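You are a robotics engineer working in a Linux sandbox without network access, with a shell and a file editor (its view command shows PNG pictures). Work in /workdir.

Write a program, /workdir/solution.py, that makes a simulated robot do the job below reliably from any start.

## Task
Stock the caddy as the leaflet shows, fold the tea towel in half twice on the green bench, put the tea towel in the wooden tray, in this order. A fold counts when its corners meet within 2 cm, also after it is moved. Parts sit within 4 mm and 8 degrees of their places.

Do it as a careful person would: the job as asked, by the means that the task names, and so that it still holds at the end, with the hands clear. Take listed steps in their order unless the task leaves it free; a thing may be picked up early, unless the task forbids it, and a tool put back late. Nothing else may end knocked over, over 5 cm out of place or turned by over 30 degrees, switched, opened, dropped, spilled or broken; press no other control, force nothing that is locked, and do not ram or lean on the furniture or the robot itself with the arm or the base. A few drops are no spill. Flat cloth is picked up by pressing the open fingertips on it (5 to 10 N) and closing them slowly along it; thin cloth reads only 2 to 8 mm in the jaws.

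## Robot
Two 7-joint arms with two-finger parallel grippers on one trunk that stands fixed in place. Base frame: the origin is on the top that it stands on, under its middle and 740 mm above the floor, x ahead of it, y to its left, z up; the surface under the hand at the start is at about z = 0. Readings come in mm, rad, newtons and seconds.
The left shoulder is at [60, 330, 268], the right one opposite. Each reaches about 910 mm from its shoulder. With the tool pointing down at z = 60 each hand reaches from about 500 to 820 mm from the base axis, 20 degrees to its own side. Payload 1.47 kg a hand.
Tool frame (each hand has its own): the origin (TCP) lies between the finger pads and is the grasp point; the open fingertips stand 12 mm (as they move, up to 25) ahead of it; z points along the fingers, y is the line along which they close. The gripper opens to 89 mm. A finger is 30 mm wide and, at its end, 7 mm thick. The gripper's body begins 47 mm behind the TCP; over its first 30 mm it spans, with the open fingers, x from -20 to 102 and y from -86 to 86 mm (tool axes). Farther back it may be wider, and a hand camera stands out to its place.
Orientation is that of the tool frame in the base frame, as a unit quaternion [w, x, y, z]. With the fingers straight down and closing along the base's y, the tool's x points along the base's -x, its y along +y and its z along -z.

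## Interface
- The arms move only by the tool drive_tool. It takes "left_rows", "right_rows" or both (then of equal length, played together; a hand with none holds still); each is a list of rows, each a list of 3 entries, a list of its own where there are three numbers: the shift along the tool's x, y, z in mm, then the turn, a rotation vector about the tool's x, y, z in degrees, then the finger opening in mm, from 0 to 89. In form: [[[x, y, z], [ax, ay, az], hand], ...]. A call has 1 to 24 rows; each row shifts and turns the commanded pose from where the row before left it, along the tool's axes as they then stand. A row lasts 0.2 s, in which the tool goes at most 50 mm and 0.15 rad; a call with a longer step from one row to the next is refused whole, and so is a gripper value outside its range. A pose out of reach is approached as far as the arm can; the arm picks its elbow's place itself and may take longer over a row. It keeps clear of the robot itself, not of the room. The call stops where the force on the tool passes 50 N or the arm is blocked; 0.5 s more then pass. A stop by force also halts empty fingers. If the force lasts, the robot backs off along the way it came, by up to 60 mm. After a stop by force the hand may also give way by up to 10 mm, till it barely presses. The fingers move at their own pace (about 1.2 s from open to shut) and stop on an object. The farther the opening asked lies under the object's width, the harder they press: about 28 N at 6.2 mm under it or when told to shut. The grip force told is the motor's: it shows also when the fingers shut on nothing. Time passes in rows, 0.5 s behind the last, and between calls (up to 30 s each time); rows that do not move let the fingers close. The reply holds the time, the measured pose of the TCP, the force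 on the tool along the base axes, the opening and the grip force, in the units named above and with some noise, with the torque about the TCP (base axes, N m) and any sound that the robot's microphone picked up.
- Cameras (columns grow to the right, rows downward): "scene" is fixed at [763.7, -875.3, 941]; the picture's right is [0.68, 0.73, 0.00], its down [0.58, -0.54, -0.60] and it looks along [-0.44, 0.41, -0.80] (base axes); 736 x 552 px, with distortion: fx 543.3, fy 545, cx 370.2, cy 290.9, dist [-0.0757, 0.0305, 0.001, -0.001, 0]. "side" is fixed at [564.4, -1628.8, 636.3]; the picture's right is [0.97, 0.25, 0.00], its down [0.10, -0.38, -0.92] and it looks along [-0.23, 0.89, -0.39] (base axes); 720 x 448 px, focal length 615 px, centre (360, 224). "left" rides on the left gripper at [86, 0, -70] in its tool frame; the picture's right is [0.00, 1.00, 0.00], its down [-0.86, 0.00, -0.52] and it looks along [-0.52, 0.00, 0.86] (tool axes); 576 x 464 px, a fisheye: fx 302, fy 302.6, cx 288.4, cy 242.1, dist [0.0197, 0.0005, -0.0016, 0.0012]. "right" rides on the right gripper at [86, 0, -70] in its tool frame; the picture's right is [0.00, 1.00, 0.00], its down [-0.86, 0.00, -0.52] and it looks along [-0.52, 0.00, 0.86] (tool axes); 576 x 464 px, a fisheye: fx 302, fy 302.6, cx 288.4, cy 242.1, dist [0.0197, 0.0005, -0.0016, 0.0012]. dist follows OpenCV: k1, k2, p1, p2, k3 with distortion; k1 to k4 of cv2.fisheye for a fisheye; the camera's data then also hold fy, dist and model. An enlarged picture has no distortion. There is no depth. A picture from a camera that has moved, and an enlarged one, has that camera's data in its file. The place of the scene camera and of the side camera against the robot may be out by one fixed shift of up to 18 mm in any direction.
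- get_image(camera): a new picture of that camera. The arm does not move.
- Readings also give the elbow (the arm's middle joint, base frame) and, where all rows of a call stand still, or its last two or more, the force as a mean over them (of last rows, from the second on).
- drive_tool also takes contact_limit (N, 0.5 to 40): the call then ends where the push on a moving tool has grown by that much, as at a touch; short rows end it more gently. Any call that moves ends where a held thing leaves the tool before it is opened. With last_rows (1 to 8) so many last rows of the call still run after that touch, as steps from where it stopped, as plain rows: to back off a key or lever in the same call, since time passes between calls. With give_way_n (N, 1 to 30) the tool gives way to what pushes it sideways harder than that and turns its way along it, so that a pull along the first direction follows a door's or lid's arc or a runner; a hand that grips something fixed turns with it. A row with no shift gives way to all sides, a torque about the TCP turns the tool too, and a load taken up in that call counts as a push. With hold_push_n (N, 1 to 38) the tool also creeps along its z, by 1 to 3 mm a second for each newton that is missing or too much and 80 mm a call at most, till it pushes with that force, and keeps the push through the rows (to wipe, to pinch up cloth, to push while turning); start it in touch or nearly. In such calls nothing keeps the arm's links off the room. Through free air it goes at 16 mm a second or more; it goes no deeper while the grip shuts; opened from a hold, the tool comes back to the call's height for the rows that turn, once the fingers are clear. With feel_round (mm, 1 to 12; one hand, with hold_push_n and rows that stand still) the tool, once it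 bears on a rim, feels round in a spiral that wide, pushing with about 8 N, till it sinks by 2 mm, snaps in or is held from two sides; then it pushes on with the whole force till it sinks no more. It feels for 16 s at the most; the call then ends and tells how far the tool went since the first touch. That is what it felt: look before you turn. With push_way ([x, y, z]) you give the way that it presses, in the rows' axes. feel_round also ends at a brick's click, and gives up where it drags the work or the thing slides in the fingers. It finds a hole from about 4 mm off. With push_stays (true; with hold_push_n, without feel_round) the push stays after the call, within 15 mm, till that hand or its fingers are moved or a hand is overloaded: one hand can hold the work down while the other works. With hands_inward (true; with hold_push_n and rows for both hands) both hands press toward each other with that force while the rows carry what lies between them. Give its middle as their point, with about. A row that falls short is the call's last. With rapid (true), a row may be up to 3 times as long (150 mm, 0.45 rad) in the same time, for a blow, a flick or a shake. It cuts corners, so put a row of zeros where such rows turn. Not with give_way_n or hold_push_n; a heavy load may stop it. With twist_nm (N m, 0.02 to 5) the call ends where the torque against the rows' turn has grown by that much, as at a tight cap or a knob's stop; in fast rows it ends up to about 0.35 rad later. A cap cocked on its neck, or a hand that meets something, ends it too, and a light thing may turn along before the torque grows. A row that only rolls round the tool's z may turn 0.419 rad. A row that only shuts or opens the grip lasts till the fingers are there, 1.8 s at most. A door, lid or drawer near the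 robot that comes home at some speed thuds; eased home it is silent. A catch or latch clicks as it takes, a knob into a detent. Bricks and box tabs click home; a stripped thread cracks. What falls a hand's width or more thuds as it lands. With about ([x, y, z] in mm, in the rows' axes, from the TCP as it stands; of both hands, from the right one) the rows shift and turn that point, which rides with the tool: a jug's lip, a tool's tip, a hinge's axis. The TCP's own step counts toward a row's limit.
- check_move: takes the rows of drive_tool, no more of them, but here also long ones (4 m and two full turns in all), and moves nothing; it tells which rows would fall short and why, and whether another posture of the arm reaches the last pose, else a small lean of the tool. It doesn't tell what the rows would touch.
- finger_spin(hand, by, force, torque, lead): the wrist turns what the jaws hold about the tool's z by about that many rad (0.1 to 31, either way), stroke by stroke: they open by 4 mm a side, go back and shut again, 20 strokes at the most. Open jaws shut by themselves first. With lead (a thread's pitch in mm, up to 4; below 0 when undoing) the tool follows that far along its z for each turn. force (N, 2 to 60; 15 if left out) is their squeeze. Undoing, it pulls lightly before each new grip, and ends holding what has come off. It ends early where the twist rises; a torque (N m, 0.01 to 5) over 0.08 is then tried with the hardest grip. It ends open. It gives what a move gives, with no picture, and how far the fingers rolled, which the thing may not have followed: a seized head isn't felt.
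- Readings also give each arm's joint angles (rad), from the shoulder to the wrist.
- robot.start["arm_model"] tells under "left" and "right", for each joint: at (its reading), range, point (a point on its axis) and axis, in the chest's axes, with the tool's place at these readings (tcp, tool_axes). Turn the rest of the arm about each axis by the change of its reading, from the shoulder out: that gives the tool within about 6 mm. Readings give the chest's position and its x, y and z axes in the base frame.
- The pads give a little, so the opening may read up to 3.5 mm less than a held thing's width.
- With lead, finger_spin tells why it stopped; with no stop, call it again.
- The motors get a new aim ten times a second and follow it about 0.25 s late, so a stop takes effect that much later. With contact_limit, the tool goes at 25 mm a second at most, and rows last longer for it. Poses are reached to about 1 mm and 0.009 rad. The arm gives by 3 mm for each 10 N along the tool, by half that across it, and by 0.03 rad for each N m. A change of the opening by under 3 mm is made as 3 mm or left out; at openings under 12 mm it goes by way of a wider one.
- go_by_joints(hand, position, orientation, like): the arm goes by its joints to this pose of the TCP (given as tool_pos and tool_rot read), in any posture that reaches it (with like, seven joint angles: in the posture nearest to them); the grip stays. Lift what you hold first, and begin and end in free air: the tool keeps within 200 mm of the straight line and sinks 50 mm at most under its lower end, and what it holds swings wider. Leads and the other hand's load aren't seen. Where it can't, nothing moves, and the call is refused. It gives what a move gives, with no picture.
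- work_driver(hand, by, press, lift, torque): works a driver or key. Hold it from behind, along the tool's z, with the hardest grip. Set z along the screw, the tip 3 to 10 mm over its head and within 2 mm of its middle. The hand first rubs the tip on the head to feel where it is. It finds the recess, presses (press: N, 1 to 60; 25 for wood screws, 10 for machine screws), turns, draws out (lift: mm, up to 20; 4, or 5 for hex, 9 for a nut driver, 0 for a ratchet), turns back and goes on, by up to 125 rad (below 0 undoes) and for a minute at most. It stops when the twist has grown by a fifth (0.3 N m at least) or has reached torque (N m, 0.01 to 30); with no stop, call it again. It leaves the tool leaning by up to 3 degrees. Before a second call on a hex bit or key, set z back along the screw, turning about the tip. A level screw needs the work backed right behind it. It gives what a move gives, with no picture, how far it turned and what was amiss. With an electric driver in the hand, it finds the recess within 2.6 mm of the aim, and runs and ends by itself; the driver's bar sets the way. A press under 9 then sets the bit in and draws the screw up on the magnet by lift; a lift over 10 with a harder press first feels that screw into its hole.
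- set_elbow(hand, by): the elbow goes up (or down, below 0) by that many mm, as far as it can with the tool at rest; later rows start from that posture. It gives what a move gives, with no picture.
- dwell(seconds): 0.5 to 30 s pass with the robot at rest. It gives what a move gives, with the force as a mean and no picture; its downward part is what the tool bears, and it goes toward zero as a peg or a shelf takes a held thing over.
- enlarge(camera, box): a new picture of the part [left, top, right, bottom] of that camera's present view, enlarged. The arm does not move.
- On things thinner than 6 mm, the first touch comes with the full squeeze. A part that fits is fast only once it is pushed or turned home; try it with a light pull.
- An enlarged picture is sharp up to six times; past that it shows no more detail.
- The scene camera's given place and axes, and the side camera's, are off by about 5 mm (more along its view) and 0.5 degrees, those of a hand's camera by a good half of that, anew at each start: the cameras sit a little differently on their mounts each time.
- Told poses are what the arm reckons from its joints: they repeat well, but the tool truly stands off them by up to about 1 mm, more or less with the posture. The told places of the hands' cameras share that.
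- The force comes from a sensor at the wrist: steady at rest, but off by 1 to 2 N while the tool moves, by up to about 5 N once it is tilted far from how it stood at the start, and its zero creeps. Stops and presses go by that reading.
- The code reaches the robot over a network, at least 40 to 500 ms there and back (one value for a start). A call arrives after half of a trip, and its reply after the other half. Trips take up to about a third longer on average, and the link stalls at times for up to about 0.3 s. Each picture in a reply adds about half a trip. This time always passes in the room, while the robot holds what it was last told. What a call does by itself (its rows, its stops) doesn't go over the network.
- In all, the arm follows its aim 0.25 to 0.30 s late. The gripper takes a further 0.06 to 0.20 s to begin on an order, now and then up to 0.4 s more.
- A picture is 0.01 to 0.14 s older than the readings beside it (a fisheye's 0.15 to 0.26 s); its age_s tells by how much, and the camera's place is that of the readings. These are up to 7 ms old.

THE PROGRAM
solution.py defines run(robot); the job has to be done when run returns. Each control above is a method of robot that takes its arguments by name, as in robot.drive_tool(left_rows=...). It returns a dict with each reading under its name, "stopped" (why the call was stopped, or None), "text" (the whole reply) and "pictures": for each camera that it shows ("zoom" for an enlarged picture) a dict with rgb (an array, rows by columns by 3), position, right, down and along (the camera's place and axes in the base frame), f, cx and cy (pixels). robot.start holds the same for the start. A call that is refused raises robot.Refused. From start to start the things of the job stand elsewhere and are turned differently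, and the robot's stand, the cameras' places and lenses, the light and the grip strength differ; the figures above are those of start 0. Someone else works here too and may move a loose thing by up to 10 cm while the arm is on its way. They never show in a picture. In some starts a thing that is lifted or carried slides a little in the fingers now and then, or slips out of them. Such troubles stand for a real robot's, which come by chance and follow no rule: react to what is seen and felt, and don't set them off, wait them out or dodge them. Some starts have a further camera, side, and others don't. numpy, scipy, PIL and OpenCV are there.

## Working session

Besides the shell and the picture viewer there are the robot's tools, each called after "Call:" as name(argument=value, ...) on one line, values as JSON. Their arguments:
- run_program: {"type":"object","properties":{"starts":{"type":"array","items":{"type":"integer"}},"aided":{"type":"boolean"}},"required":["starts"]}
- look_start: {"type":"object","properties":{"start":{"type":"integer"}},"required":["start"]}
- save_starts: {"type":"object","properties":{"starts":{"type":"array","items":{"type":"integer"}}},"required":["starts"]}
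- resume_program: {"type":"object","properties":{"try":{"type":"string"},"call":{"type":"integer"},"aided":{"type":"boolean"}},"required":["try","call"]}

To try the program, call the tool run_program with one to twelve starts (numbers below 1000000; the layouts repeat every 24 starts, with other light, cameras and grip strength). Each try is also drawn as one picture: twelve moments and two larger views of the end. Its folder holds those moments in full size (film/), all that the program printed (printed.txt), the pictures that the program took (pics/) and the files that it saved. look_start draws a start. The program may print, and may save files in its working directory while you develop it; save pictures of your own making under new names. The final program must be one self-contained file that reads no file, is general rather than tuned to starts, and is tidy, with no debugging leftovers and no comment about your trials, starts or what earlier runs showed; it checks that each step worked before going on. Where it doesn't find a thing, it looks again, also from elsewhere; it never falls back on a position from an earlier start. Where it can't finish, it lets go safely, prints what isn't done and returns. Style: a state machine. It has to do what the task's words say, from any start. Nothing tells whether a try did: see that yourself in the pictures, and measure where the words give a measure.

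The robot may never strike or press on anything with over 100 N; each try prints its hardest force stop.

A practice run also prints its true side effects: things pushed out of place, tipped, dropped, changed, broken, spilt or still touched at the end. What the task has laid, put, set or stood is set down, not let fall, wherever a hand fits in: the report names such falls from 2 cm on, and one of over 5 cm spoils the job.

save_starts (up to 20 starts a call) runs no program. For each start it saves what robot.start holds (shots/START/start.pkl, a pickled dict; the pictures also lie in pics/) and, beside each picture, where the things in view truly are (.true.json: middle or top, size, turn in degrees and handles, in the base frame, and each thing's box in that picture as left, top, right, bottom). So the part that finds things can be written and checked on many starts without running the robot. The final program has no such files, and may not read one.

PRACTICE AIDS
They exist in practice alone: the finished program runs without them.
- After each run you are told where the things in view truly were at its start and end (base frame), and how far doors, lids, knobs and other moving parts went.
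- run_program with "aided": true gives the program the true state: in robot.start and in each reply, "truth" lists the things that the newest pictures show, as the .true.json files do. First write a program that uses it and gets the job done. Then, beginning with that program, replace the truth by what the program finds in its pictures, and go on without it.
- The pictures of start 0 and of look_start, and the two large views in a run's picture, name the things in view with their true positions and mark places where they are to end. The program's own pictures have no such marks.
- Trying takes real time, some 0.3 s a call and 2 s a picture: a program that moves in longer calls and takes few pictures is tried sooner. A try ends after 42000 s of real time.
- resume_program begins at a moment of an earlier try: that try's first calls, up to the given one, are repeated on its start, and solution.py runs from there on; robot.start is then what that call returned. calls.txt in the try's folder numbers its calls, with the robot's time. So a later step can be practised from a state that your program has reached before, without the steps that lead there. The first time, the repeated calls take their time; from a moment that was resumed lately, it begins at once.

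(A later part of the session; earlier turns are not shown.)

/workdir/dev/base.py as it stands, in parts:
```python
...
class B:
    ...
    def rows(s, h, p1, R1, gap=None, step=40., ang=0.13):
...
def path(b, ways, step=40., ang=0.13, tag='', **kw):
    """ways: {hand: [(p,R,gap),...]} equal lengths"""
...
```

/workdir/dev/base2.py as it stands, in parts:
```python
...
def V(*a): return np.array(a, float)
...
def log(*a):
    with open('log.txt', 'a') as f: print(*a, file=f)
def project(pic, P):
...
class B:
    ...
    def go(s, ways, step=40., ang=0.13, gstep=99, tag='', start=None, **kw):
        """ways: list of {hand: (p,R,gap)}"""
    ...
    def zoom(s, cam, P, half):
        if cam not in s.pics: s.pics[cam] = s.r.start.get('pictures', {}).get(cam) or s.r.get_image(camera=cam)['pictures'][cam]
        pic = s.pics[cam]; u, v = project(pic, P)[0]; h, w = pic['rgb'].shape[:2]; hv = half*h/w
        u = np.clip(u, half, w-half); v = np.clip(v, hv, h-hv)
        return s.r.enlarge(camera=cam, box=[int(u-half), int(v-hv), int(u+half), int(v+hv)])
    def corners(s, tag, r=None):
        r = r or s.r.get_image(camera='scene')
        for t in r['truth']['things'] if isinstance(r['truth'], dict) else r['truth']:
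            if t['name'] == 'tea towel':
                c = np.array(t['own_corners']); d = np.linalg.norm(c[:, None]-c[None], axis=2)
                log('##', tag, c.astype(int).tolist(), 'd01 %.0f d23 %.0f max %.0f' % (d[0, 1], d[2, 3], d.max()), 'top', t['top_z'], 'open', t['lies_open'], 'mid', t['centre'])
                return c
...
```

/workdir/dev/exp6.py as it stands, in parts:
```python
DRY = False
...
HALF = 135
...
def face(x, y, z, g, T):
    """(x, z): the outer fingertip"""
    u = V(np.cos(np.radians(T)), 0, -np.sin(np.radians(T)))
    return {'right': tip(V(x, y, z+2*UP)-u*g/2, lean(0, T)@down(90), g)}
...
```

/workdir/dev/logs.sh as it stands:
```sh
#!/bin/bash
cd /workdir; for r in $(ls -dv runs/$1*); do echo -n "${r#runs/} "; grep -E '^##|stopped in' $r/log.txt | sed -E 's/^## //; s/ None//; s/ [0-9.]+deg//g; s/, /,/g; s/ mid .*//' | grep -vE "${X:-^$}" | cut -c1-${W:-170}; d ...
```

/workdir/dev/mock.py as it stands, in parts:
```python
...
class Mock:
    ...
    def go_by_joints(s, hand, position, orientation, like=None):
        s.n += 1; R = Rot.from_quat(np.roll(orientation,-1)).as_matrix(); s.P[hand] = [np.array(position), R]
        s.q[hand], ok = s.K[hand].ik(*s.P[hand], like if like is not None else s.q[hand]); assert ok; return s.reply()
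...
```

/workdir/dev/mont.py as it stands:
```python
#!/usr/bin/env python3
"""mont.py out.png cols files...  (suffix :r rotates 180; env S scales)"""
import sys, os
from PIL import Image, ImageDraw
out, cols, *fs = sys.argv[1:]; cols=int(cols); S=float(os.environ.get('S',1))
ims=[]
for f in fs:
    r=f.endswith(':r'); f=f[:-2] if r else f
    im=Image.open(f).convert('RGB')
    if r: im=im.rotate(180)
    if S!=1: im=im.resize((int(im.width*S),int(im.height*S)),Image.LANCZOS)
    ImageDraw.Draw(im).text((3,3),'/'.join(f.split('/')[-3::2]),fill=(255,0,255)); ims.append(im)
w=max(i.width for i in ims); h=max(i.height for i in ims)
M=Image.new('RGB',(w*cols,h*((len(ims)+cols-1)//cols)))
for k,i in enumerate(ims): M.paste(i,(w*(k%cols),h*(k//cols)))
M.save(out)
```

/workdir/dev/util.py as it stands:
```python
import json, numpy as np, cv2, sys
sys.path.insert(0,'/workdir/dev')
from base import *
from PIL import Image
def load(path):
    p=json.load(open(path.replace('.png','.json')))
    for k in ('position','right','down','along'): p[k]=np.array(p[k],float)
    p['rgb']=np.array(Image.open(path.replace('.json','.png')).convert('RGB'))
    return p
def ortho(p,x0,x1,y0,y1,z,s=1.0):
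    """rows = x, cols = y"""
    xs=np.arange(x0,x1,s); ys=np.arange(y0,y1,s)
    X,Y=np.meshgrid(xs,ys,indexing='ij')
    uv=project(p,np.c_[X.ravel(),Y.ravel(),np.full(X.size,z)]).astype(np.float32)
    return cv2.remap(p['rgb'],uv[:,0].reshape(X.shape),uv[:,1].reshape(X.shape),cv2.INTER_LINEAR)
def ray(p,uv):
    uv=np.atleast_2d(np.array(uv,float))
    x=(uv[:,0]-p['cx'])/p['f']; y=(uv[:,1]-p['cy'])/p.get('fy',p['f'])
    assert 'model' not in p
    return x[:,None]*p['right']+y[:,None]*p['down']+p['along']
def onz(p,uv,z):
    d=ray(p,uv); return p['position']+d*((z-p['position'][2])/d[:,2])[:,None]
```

View /tmp/m.png

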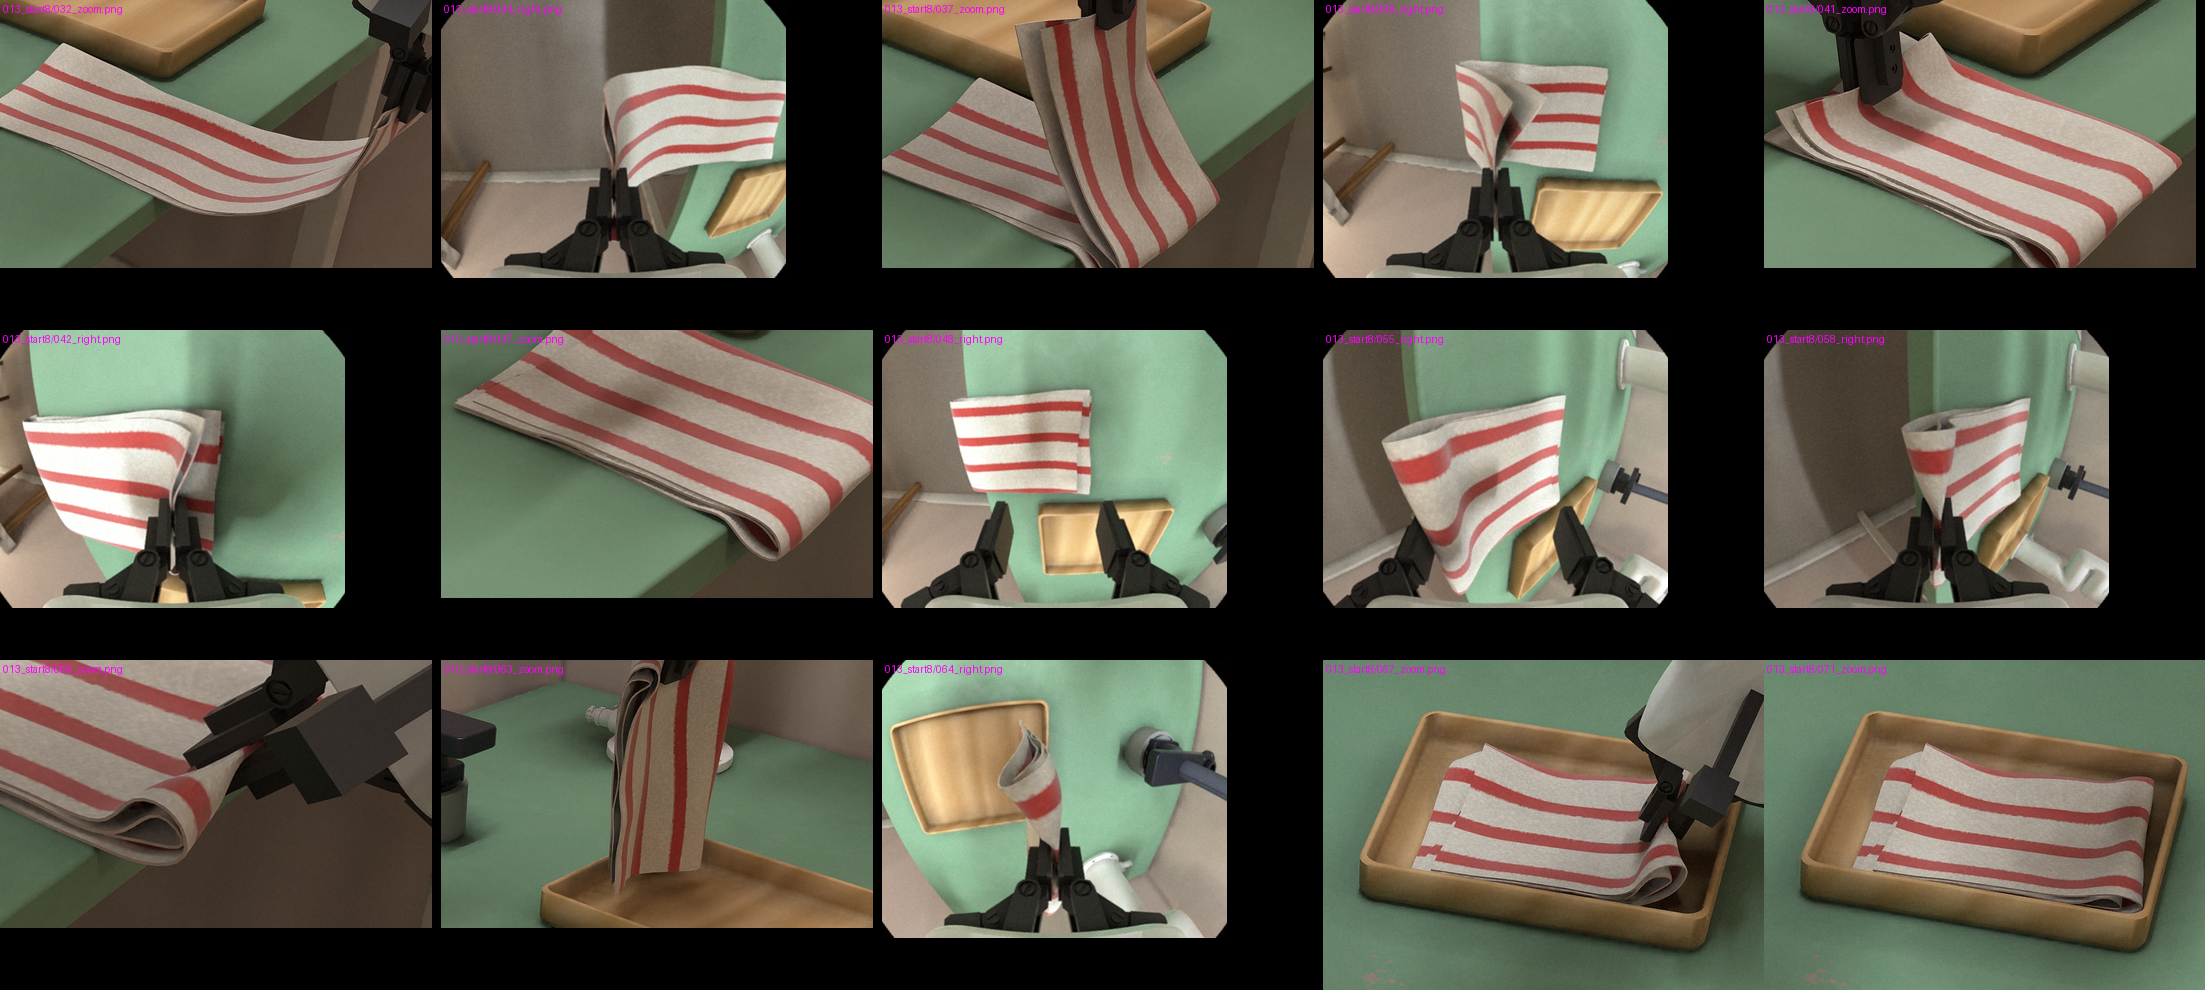

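```bash
cd /workdir
cat > tmp/t.py <<'EOF'
import sys; sys.path.insert(0,'/workdir/dev')
from util import *
for f in ('runs/013_start8/pics/048_right.png','runs/013_start8/pics/038_right.png','runs/013_start2/pics/048_right.png','runs/013_start4/pics/048_right.png','runs/013_start14/pics/048_right.png'):
    try: p=load(f)
    except Exception as e: print(f,e); continue
    o=ortho(p,480,560,-330,-280,0,.5).astype(float); g=(o[...,1]-o[...,0]).mean(1); i=np.argmin(np.diff(g)); print(f,p['position'].round(),'edge',480+.5*i+.25)
EOF
python3 tmp/t.py; grep -n '' runs/013_start8/calls.txt | sed -n '30,50p'
```

```text
runs/013_start8/pics/048_right.png [ 410. -266.  221.] edge 523.25
runs/013_start8/pics/038_right.png [ 464. -265.  218.] edge 522.25
runs/013_start2/pics/048_right.png [ 411. -259.  221.] edge 521.75
runs/013_start4/pics/048_right.png [ 411. -260.  222.] edge 516.25
runs/013_start14/pics/048_right.png [ 408. -263.  222.] edge 514.25
30:30 65.7 s get_image
31:31 69.2 s drive_tool
32:32 69.4 s enlarge
33:33 69.7 s get_image
34:34 71.5 s drive_tool
35:35 73.3 s drive_tool
36:36 74.6 s drive_tool
37:37 74.8 s enlarge
38:38 75.2 s get_image
39:39 78.4 s drive_tool
40:40 78.6 s get_image
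41:41 80.5 s drive_tool
42:42 83.0 s drive_tool
43:43 85.1 s drive_tool
44:44 85.3 s get_image
45:45 88.0 s drive_tool
46:46 88.2 s get_image
47:47 88.6 s enlarge
48:48 92.8 s drive_tool
49:49 96.2 s drive_tool
50:50 96.4 s enlarge
```

```bash
cd /workdir && cat > dev/exp7.py <<'EOF'
def grasp(b, xo, y, T, G, tag, zc=12):
    xt = max(xo-21, 526)
    b.go([face(xo+16,y,110,G,10), face(xo+16,y,50,G,T), face(xo+8,y,-22,G,T)], step=30, tag='edge')
    b.go([face(xt,y,-24,G,T), face(xt,y,-8,G,T), face(xt,y,zc,G,T)], step=7)
    b.go([face(xt,y,zc,G*f,T) for f in np.linspace(1,0,8)[1:]]+[face(xt,y,zc,0,T)]*2, tag='## '+tag)
    b.corners(tag, b.zoom('side', (xo-25,y,10), 40))
def transfer(b, c, v):
    xo = c[:,0].mean()+177; y = c[:,1].mean()+v['off']; yt = 10-68+v['off']
    grasp(b, xo, y, 42, 82, 'gripF')
    b.go([face(xo-30,y,55,0,30), face(470,y,125,0,15), face(420,y,180,0,5), face(390,y+20,200,0,0), face(300,yt-30,200,0,8), face(235,yt,195,0,12)], step=20, tag='## hang')
    b.corners('hang', b.zoom('side', (240,10,110), 75))
    x0 = v['x0']; T = v['T']; xe, ze = v['end']
    b.go([face(x0,yt,170,0,14), face(x0+70,yt,112,0,22), face(xe-25,yt,ze+15,0,T), face(xe,yt,ze,0,T)], step=12, tag='## in')
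    b.corners('in', b.zoom('scene', (320,10,20), 60))
    p, R, _ = face(xe,yt,ze,0,T)['right']
    b.go([{'right': (p, R, 22)}], gstep=8)
    b.go([{'right': (p-R[:,2]*45+V(5,0,0), R, 22)}], step=10)
    b.go([face(400,10,200,22,0)])
    b.corners('tray', b.zoom('scene', (320,10,20), 60))
def run(robot):
    b = B(robot); v = VARIANT; log('## variant', v)
    c = b.corners('fold2')
    if DRY: c = V(*[[364,-240,0]]*4)
    transfer(b, c, v)
EOF
cat > dev/mk.sh <<'EOF'
#!/bin/bash
# mk.sh "variant" files...
cd /workdir; v="$1"; shift; (cd dev; cat "$@"; echo "VARIANT = $v") > solution.py
EOF
chmod +x dev/mk.sh; dev/mk.sh "dict(off=68, x0=215, T=42, end=(388,42))" base2.py exp6.py exp7.py
```

```text
(no output)
```

Call:
resume_program(try="013_start8", call=38, aided=true)

```text
start 8: the program ran to its end; ended at 104 s after 16 calls; force stops 0; side effects: none; picture: runs/014_start8/film.png
truly, at the start (base frame, mm): paint caddy middle [135.0, -666.0, 23.0], turned 89.0 degrees; rinsing beaker middle [273.0, -841.0, 35.0], turned 100.0 degrees; purple paint bottle middle [371.0, -847.0, 50.0], turned -162.0 degrees; orange paint bottle middle [477.0, -713.0, 50.0], turned -169.0 degrees; black paint bottle middle [267.0, -733.0, 50.0], turned -160.0 degrees; stubby brush middle [357.0, -630.0, 22.0], turned 94.0 degrees; stubby brush middle [354.0, -589.0, 22.0], turned 94.0 degrees; stubby brush middle [352.0, -547.0, 22.0], turned 94.0 degrees; tea towel middle [300.0, -306.0, 1.0], its own corners [[449.0, -121.0, 1.0], [166.0, -119.0, 1.0], [157.0, -482.0, 1.0], [440.0, -485.0, 1.0]], 100% lying open; green bench top [170.0, -280.0, 0.0], turned 90.0 degrees; towel tray top [320.0, 10.0, 5.0], turned 90.0 degrees; leaflet middle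 [-57.0, -667.0, 133.0], turned 88.0 degrees; wooden tray middle [320.0, 10.0, 15.0], turned 90.0 degrees
truly, at the end (base frame, mm): paint caddy middle [135.0, -666.0, 23.0], turned 89.0 degrees; rinsing beaker middle [273.0, -841.0, 35.0], turned 100.0 degrees; purple paint bottle middle [371.0, -847.0, 50.0], turned -162.0 degrees; orange paint bottle middle [477.0, -713.0, 50.0], turned -169.0 degrees; black paint bottle middle [267.0, -733.0, 50.0], turned -160.0 degrees; stubby brush middle [357.0, -630.0, 22.0], turned 94.0 degrees; stubby brush middle [354.0, -589.0, 22.0], turned 94.0 degrees; stubby brush middle [352.0, -547.0, 22.0], turned 94.0 degrees; tea towel middle [331.0, 10.0, 9.0], its own corners [[247.0, -60.0, 8.0], [256.0, -58.0, 11.0], [245.0, -61.0, 6.0], [241.0, -57.0, 7.0]], 28% lying open; green bench top [170.0, -280.0, 0.0], turned 90.0 degrees; towel tray top [320.0, 10.0, 5.0], turned 90.0 degrees; wooden tray middle [320.0, 10.0, 15.0], turned 90.0 degrees
```

```bash
cd /workdir; dev/mk.sh "dict(off=42, x0=215, T=42, end=(388,42))" base2.py exp6.py exp7.py
```

```text
(no output)
```

Call:
resume_program(try="013_start8", call=38, aided=true)

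```text
start 8: the program ran to its end; ended at 104 s after 16 calls; force stops 0; side effects: none; picture: runs/015_start8/film.png
truly, at the start (base frame, mm): paint caddy middle [135.0, -666.0, 23.0], turned 89.0 degrees; rinsing beaker middle [273.0, -841.0, 35.0], turned 100.0 degrees; purple paint bottle middle [371.0, -847.0, 50.0], turned -162.0 degrees; orange paint bottle middle [477.0, -713.0, 50.0], turned -169.0 degrees; black paint bottle middle [267.0, -733.0, 50.0], turned -160.0 degrees; stubby brush middle [357.0, -630.0, 22.0], turned 94.0 degrees; stubby brush middle [354.0, -589.0, 22.0], turned 94.0 degrees; stubby brush middle [352.0, -547.0, 22.0], turned 94.0 degrees; tea towel middle [300.0, -306.0, 1.0], its own corners [[449.0, -121.0, 1.0], [166.0, -119.0, 1.0], [157.0, -482.0, 1.0], [440.0, -485.0, 1.0]], 100% lying open; green bench top [170.0, -280.0, 0.0], turned 90.0 degrees; towel tray top [320.0, 10.0, 5.0], turned 90.0 degrees; leaflet middle [-57.0, -667.0, 133.0], turned 88.0 degrees; wooden tray middle [320.0, 10.0, 15.0], turned 90.0 degrees
truly, at the end (base frame, mm): paint caddy middle [135.0, -666.0, 23.0], turned 89.0 degrees; rinsing beaker middle [273.0, -841.0, 35.0], turned 100.0 degrees; purple paint bottle middle [371.0, -847.0, 50.0], turned -162.0 degrees; orange paint bottle middle [477.0, -713.0, 50.0], turned -169.0 degrees; black paint bottle middle [267.0, -733.0, 50.0], turned -160.0 degrees; stubby brush middle [357.0, -630.0, 22.0], turned 94.0 degrees; stubby brush middle [354.0, -589.0, 22.0], turned 94.0 degrees; stubby brush middle [352.0, -547.0, 22.0], turned 94.0 degrees; tea towel middle [336.0, 5.0, 12.0], its own corners [[243.0, -57.0, 8.0], [254.0, -54.0, 11.0], [249.0,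 -61.0, 6.0], [246.0, -63.0, 8.0]], 27% lying open; green bench top [170.0, -280.0, 0.0], turned 90.0 degrees; towel tray top [320.0, 10.0, 5.0], turned 90.0 degrees; wooden tray middle [320.0, 10.0, 15.0], turned 90.0 degrees
```

```bash
cd /workdir; ls runs | tail -3; W=200 dev/logs.sh 014; W=200 dev/logs.sh 015
```

```text
013_start8
014_start8
015_start8
014_start8 variant {'off': 68,'x0': 215,'T': 42,'end': (388,42)}
fold2 [[369,-250,4],[376,-244,6],[366,-243,1],[368,-250,2]] d01 9 d23 7 max 11 top 22.0 open 0.27
gripF 84.3 r: err [-0.4,0.1,-0.1] F[-0.6,0.1,2.9] gap 4.4(28.2)
gripF [[375,-249,4],[384,-244,6],[368,-243,1],[370,-249,2]] d01 10 d23 6 max 17 top 30.0 open 0.27
hang 92.2 r: err [0.0,-0.5,-0.7] F[0.0,0.0,-0.2] gap 4.0(27.7)
hang [[249,-50,38],[243,-47,49],[260,-52,32],[253,-52,29]] d01 13 d23 8 max 25 top 219.0 open 0.06
in 98.0 r: err [0.1,-0.3,0.4] F[-0.2,-0.2,0.4] gap 4.0(27.7)
in [[247,-60,8],[256,-58,11],[245,-61,6],[241,-57,7]] d01 10 d23 6 max 16 top 61.0 open 0.26
tray [[247,-60,8],[256,-58,11],[245,-61,6],[241,-57,7]] d01 10 d23 6 max 16 top 23.0 open 0.28
015_start8 variant {'off': 42,'x0': 215,'T': 42,'end': (388,42)}
fold2 [[369,-250,4],[376,-244,6],[366,-243,1],[368,-250,2]] d01 9 d23 7 max 11 top 22.0 open 0.27
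gripF 84.3 r: err [0.5,-0.2,1.0] F[-0.8,0.1,2.6] gap 4.4(28.6)
gripF [[377,-251,4],[390,-249,6],[373,-245,1],[376,-251,2]] d01 13 d23 7 max 18 top 31.0 open 0.26
hang 92.0 r: err [-2.4,-1.8,-1.9] F[-0.2,0.0,-0.4] gap 4.4(28.1)
hang [[231,-63,41],[228,-59,56],[237,-78,39],[231,-80,42]] d01 16 d23 7 max 27 top 219.0 open 0.08
in 97.7 r: err [0.6,0.2,0.6] F[-0.2,-0.2,0.4] gap 4.0(27.9)
in [[245,-57,8],[257,-55,11],[249,-61,6],[246,-63,8]] d01 13 d23 4 max 14 top 61.0 open 0.24
tray [[243,-57,8],[254,-54,11],[249,-61,6],[246,-63,8]] d01 12 d23 4 max 12 top 30.0 open 0.27
```

```bash
cd /workdir
ls shots/0/pics; S=1 python3 dev/mont.py /tmp/m.png 3 shots/{0,5,14}/pics/000_scene.png shots/{0,5,14}/pics/000_right.png; ls runs/003_start0/pics runs/004_start0/pics runs/005_start2/pics | grep png | tr '\n' ' '
```

```text
000_left.json
000_left.png
000_left.true.json
000_right.json
000_right.png
000_right.true.json
000_scene.json
000_scene.png
000_scene.true.json
000_side.json
000_side.png
000_side.true.json
000_left.png 000_right.png 000_scene.png 000_side.png 002_right.png 003_scene.png 004_zoom.png 005_zoom.png 008_right.png 013_right.png 016_right.png 017_zoom.png 000_left.png 000_right.png 000_scene.png 000_side.png 005_right.png 006_zoom.png 007_zoom.png 008_zoom.png 009_zoom.png 010_zoom.png 011_zoom.png 014_right.png 015_zoom.png 017_right.png 018_zoom.png 021_side.png 022_zoom.png 023_zoom.png 025_zoom.png 026_zoom.png 030_zoom.png 031_right.png 035_zoom.png 036_right.png 038_zoom.png 000_left.png 000_right.png 000_scene.png 000_side.png 007_zoom.png 008_right.png 013_zoom.png 014_left.png 016_zoom.png 017_zoom.png 019_zoom.png 022_zoom.png 026_zoom.png 027_zoom.png 
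```

View /tmp/m.png

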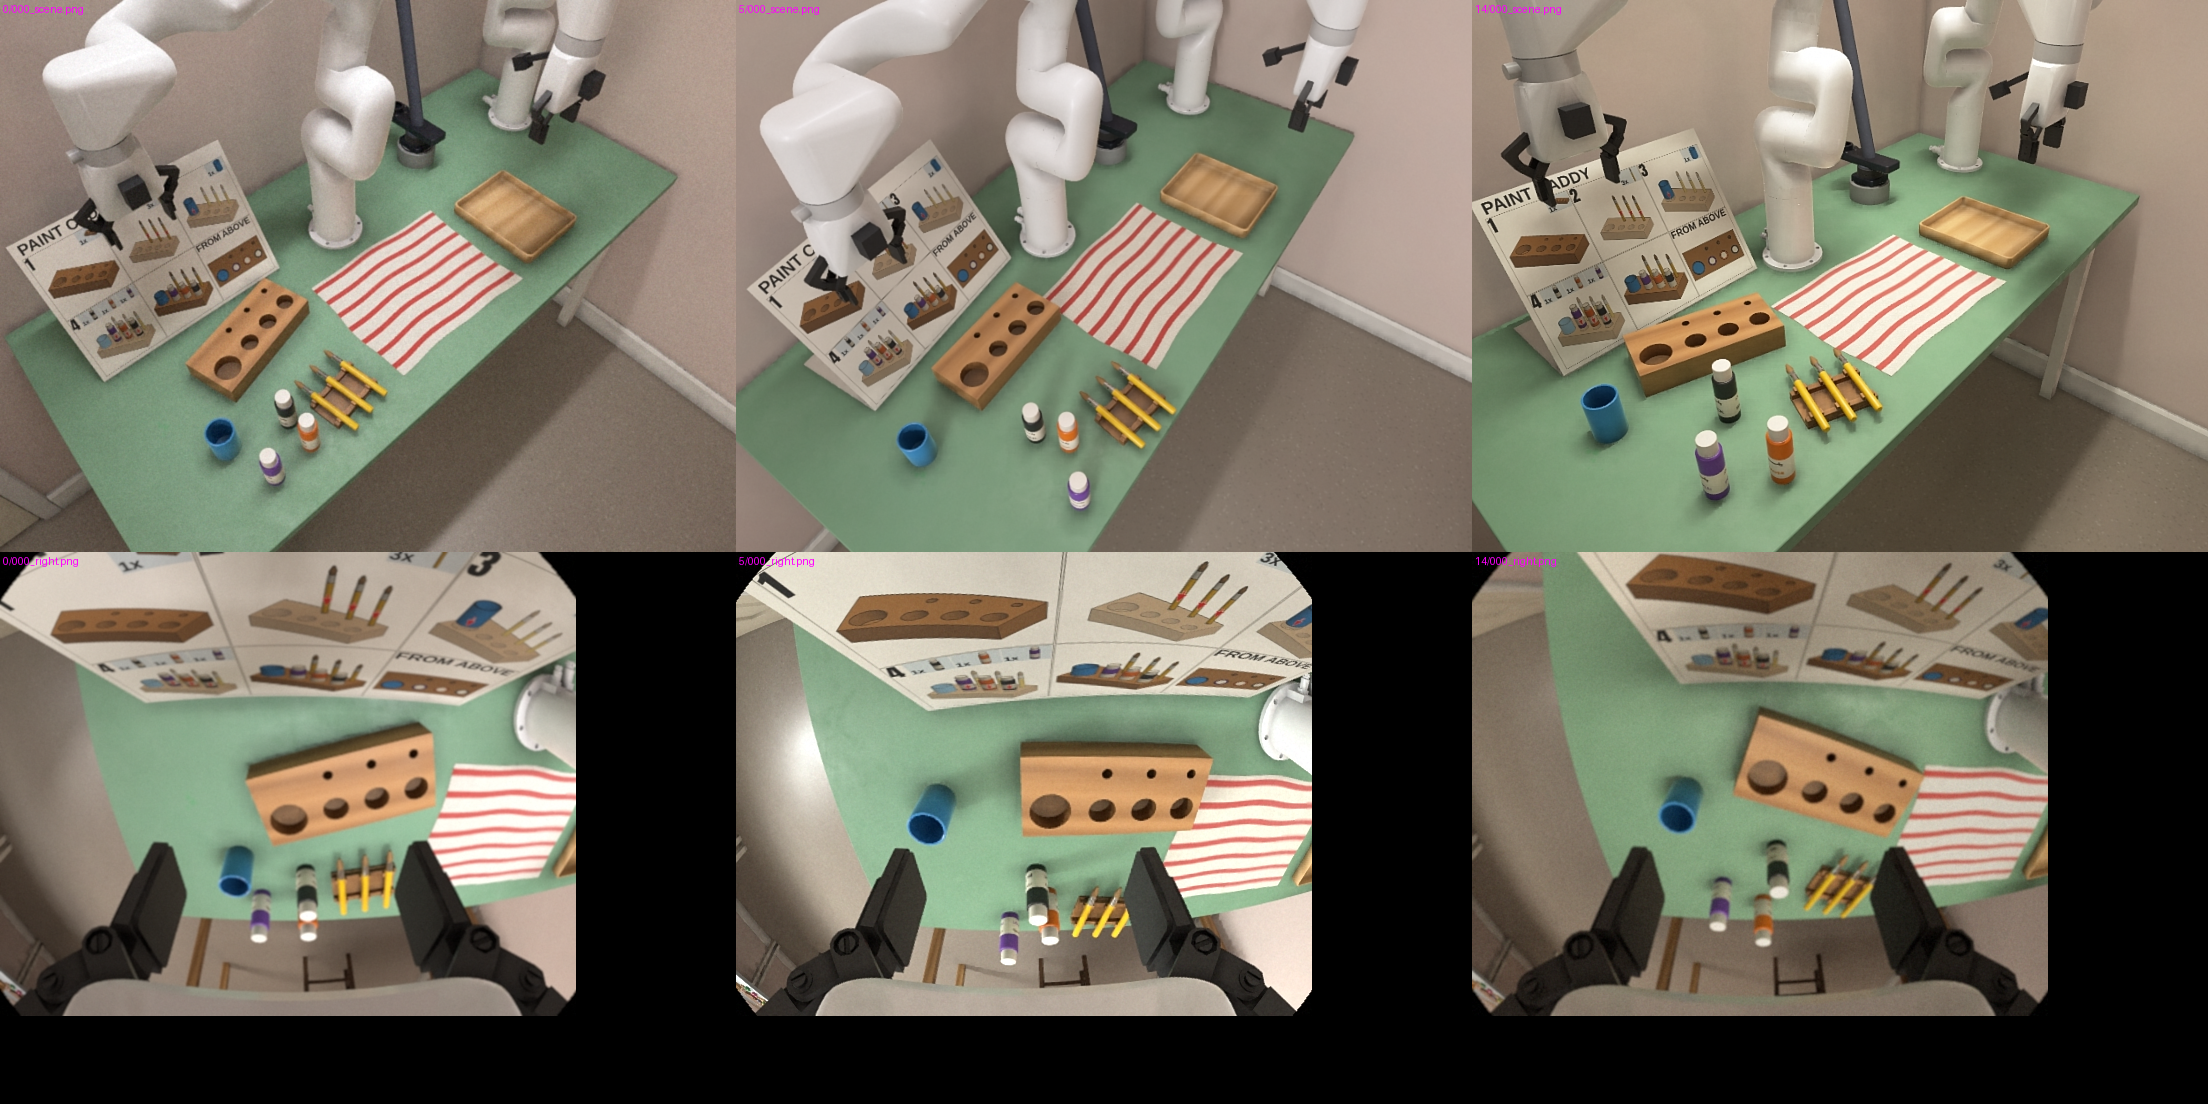

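```bash
cd /workdir && S=0.7 python3 dev/mont.py /tmp/m.png 5 runs/004_start0/pics/{005_right,006_zoom,007_zoom,008_zoom,009_zoom,010_zoom,011_zoom,014_right,015_zoom,018_zoom}.png
cat > tmp/t.py <<'EOF'
import sys; sys.path.insert(0,'/workdir/dev')
from util import *
ims=[]; rows=[]
for k in range(24):
    T=json.load(open(f'shots/{k}/pics/000_scene.true.json')); T=T['things'] if isinstance(T,dict) else T
    L=[t for t in T if t['name']=='leaflet']
    if not L:
        T2=json.load(open(f'shots/{k}/pics/000_right.true.json')); T2=T2['things'] if isinstance(T2,dict) else T2; L=[t for t in T2 if t['name']=='leaflet']
    L=L[0]; a=np.radians(L['yaw']); u=np.array([np.cos(a),np.sin(a),0]); n=np.array([np.sin(a),-np.cos(a),0]); c=np.array([*L['centre'][:2],0])
    p=load(f'shots/{k}/pics/000_right.png')
    S,H=np.meshgrid(np.arange(-215,215,1.),np.arange(130,0,-1.)); P=c+S[...,None]*u+(96.5-H*96.5/282)[...,None]*n+(H*265/282)[...,None]*np.array([0,0,1])
    uv=project(p,P.reshape(-1,3)).astype(np.float32); im=cv2.remap(p['rgb'],uv[:,0].reshape(S.shape),uv[:,1].reshape(S.shape),cv2.INTER_CUBIC); cv2.putText(im,str(k),(2,120),0,.5,(255,0,255),1); ims.append(im)
    C=[t for t in T if t['name']=='paint caddy'][0]; b=np.radians(C['yaw']); cu=np.array([np.cos(b),np.sin(b),0]); cv=np.array([-np.sin(b),np.cos(b),0])
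    rows.append(min((np.array(C['centre'])+uu*cu+34*cv-c)@n-96.5 for uu in (-20,92)))
print(np.round(rows))
Image.fromarray(np.vstack([np.hstack(ims[i:i+4]) for i in range(0,24,4)])).save('/tmp/m2.png')
EOF
python3 tmp/t.py
```

```text
[ 58.  54.  53.  67.  58.  83.  69. 111.  60.  81.  62.  47. 108.  57.
  86.  49.  46.  51.  54.  85.  70.  72.  73.  72.]
```

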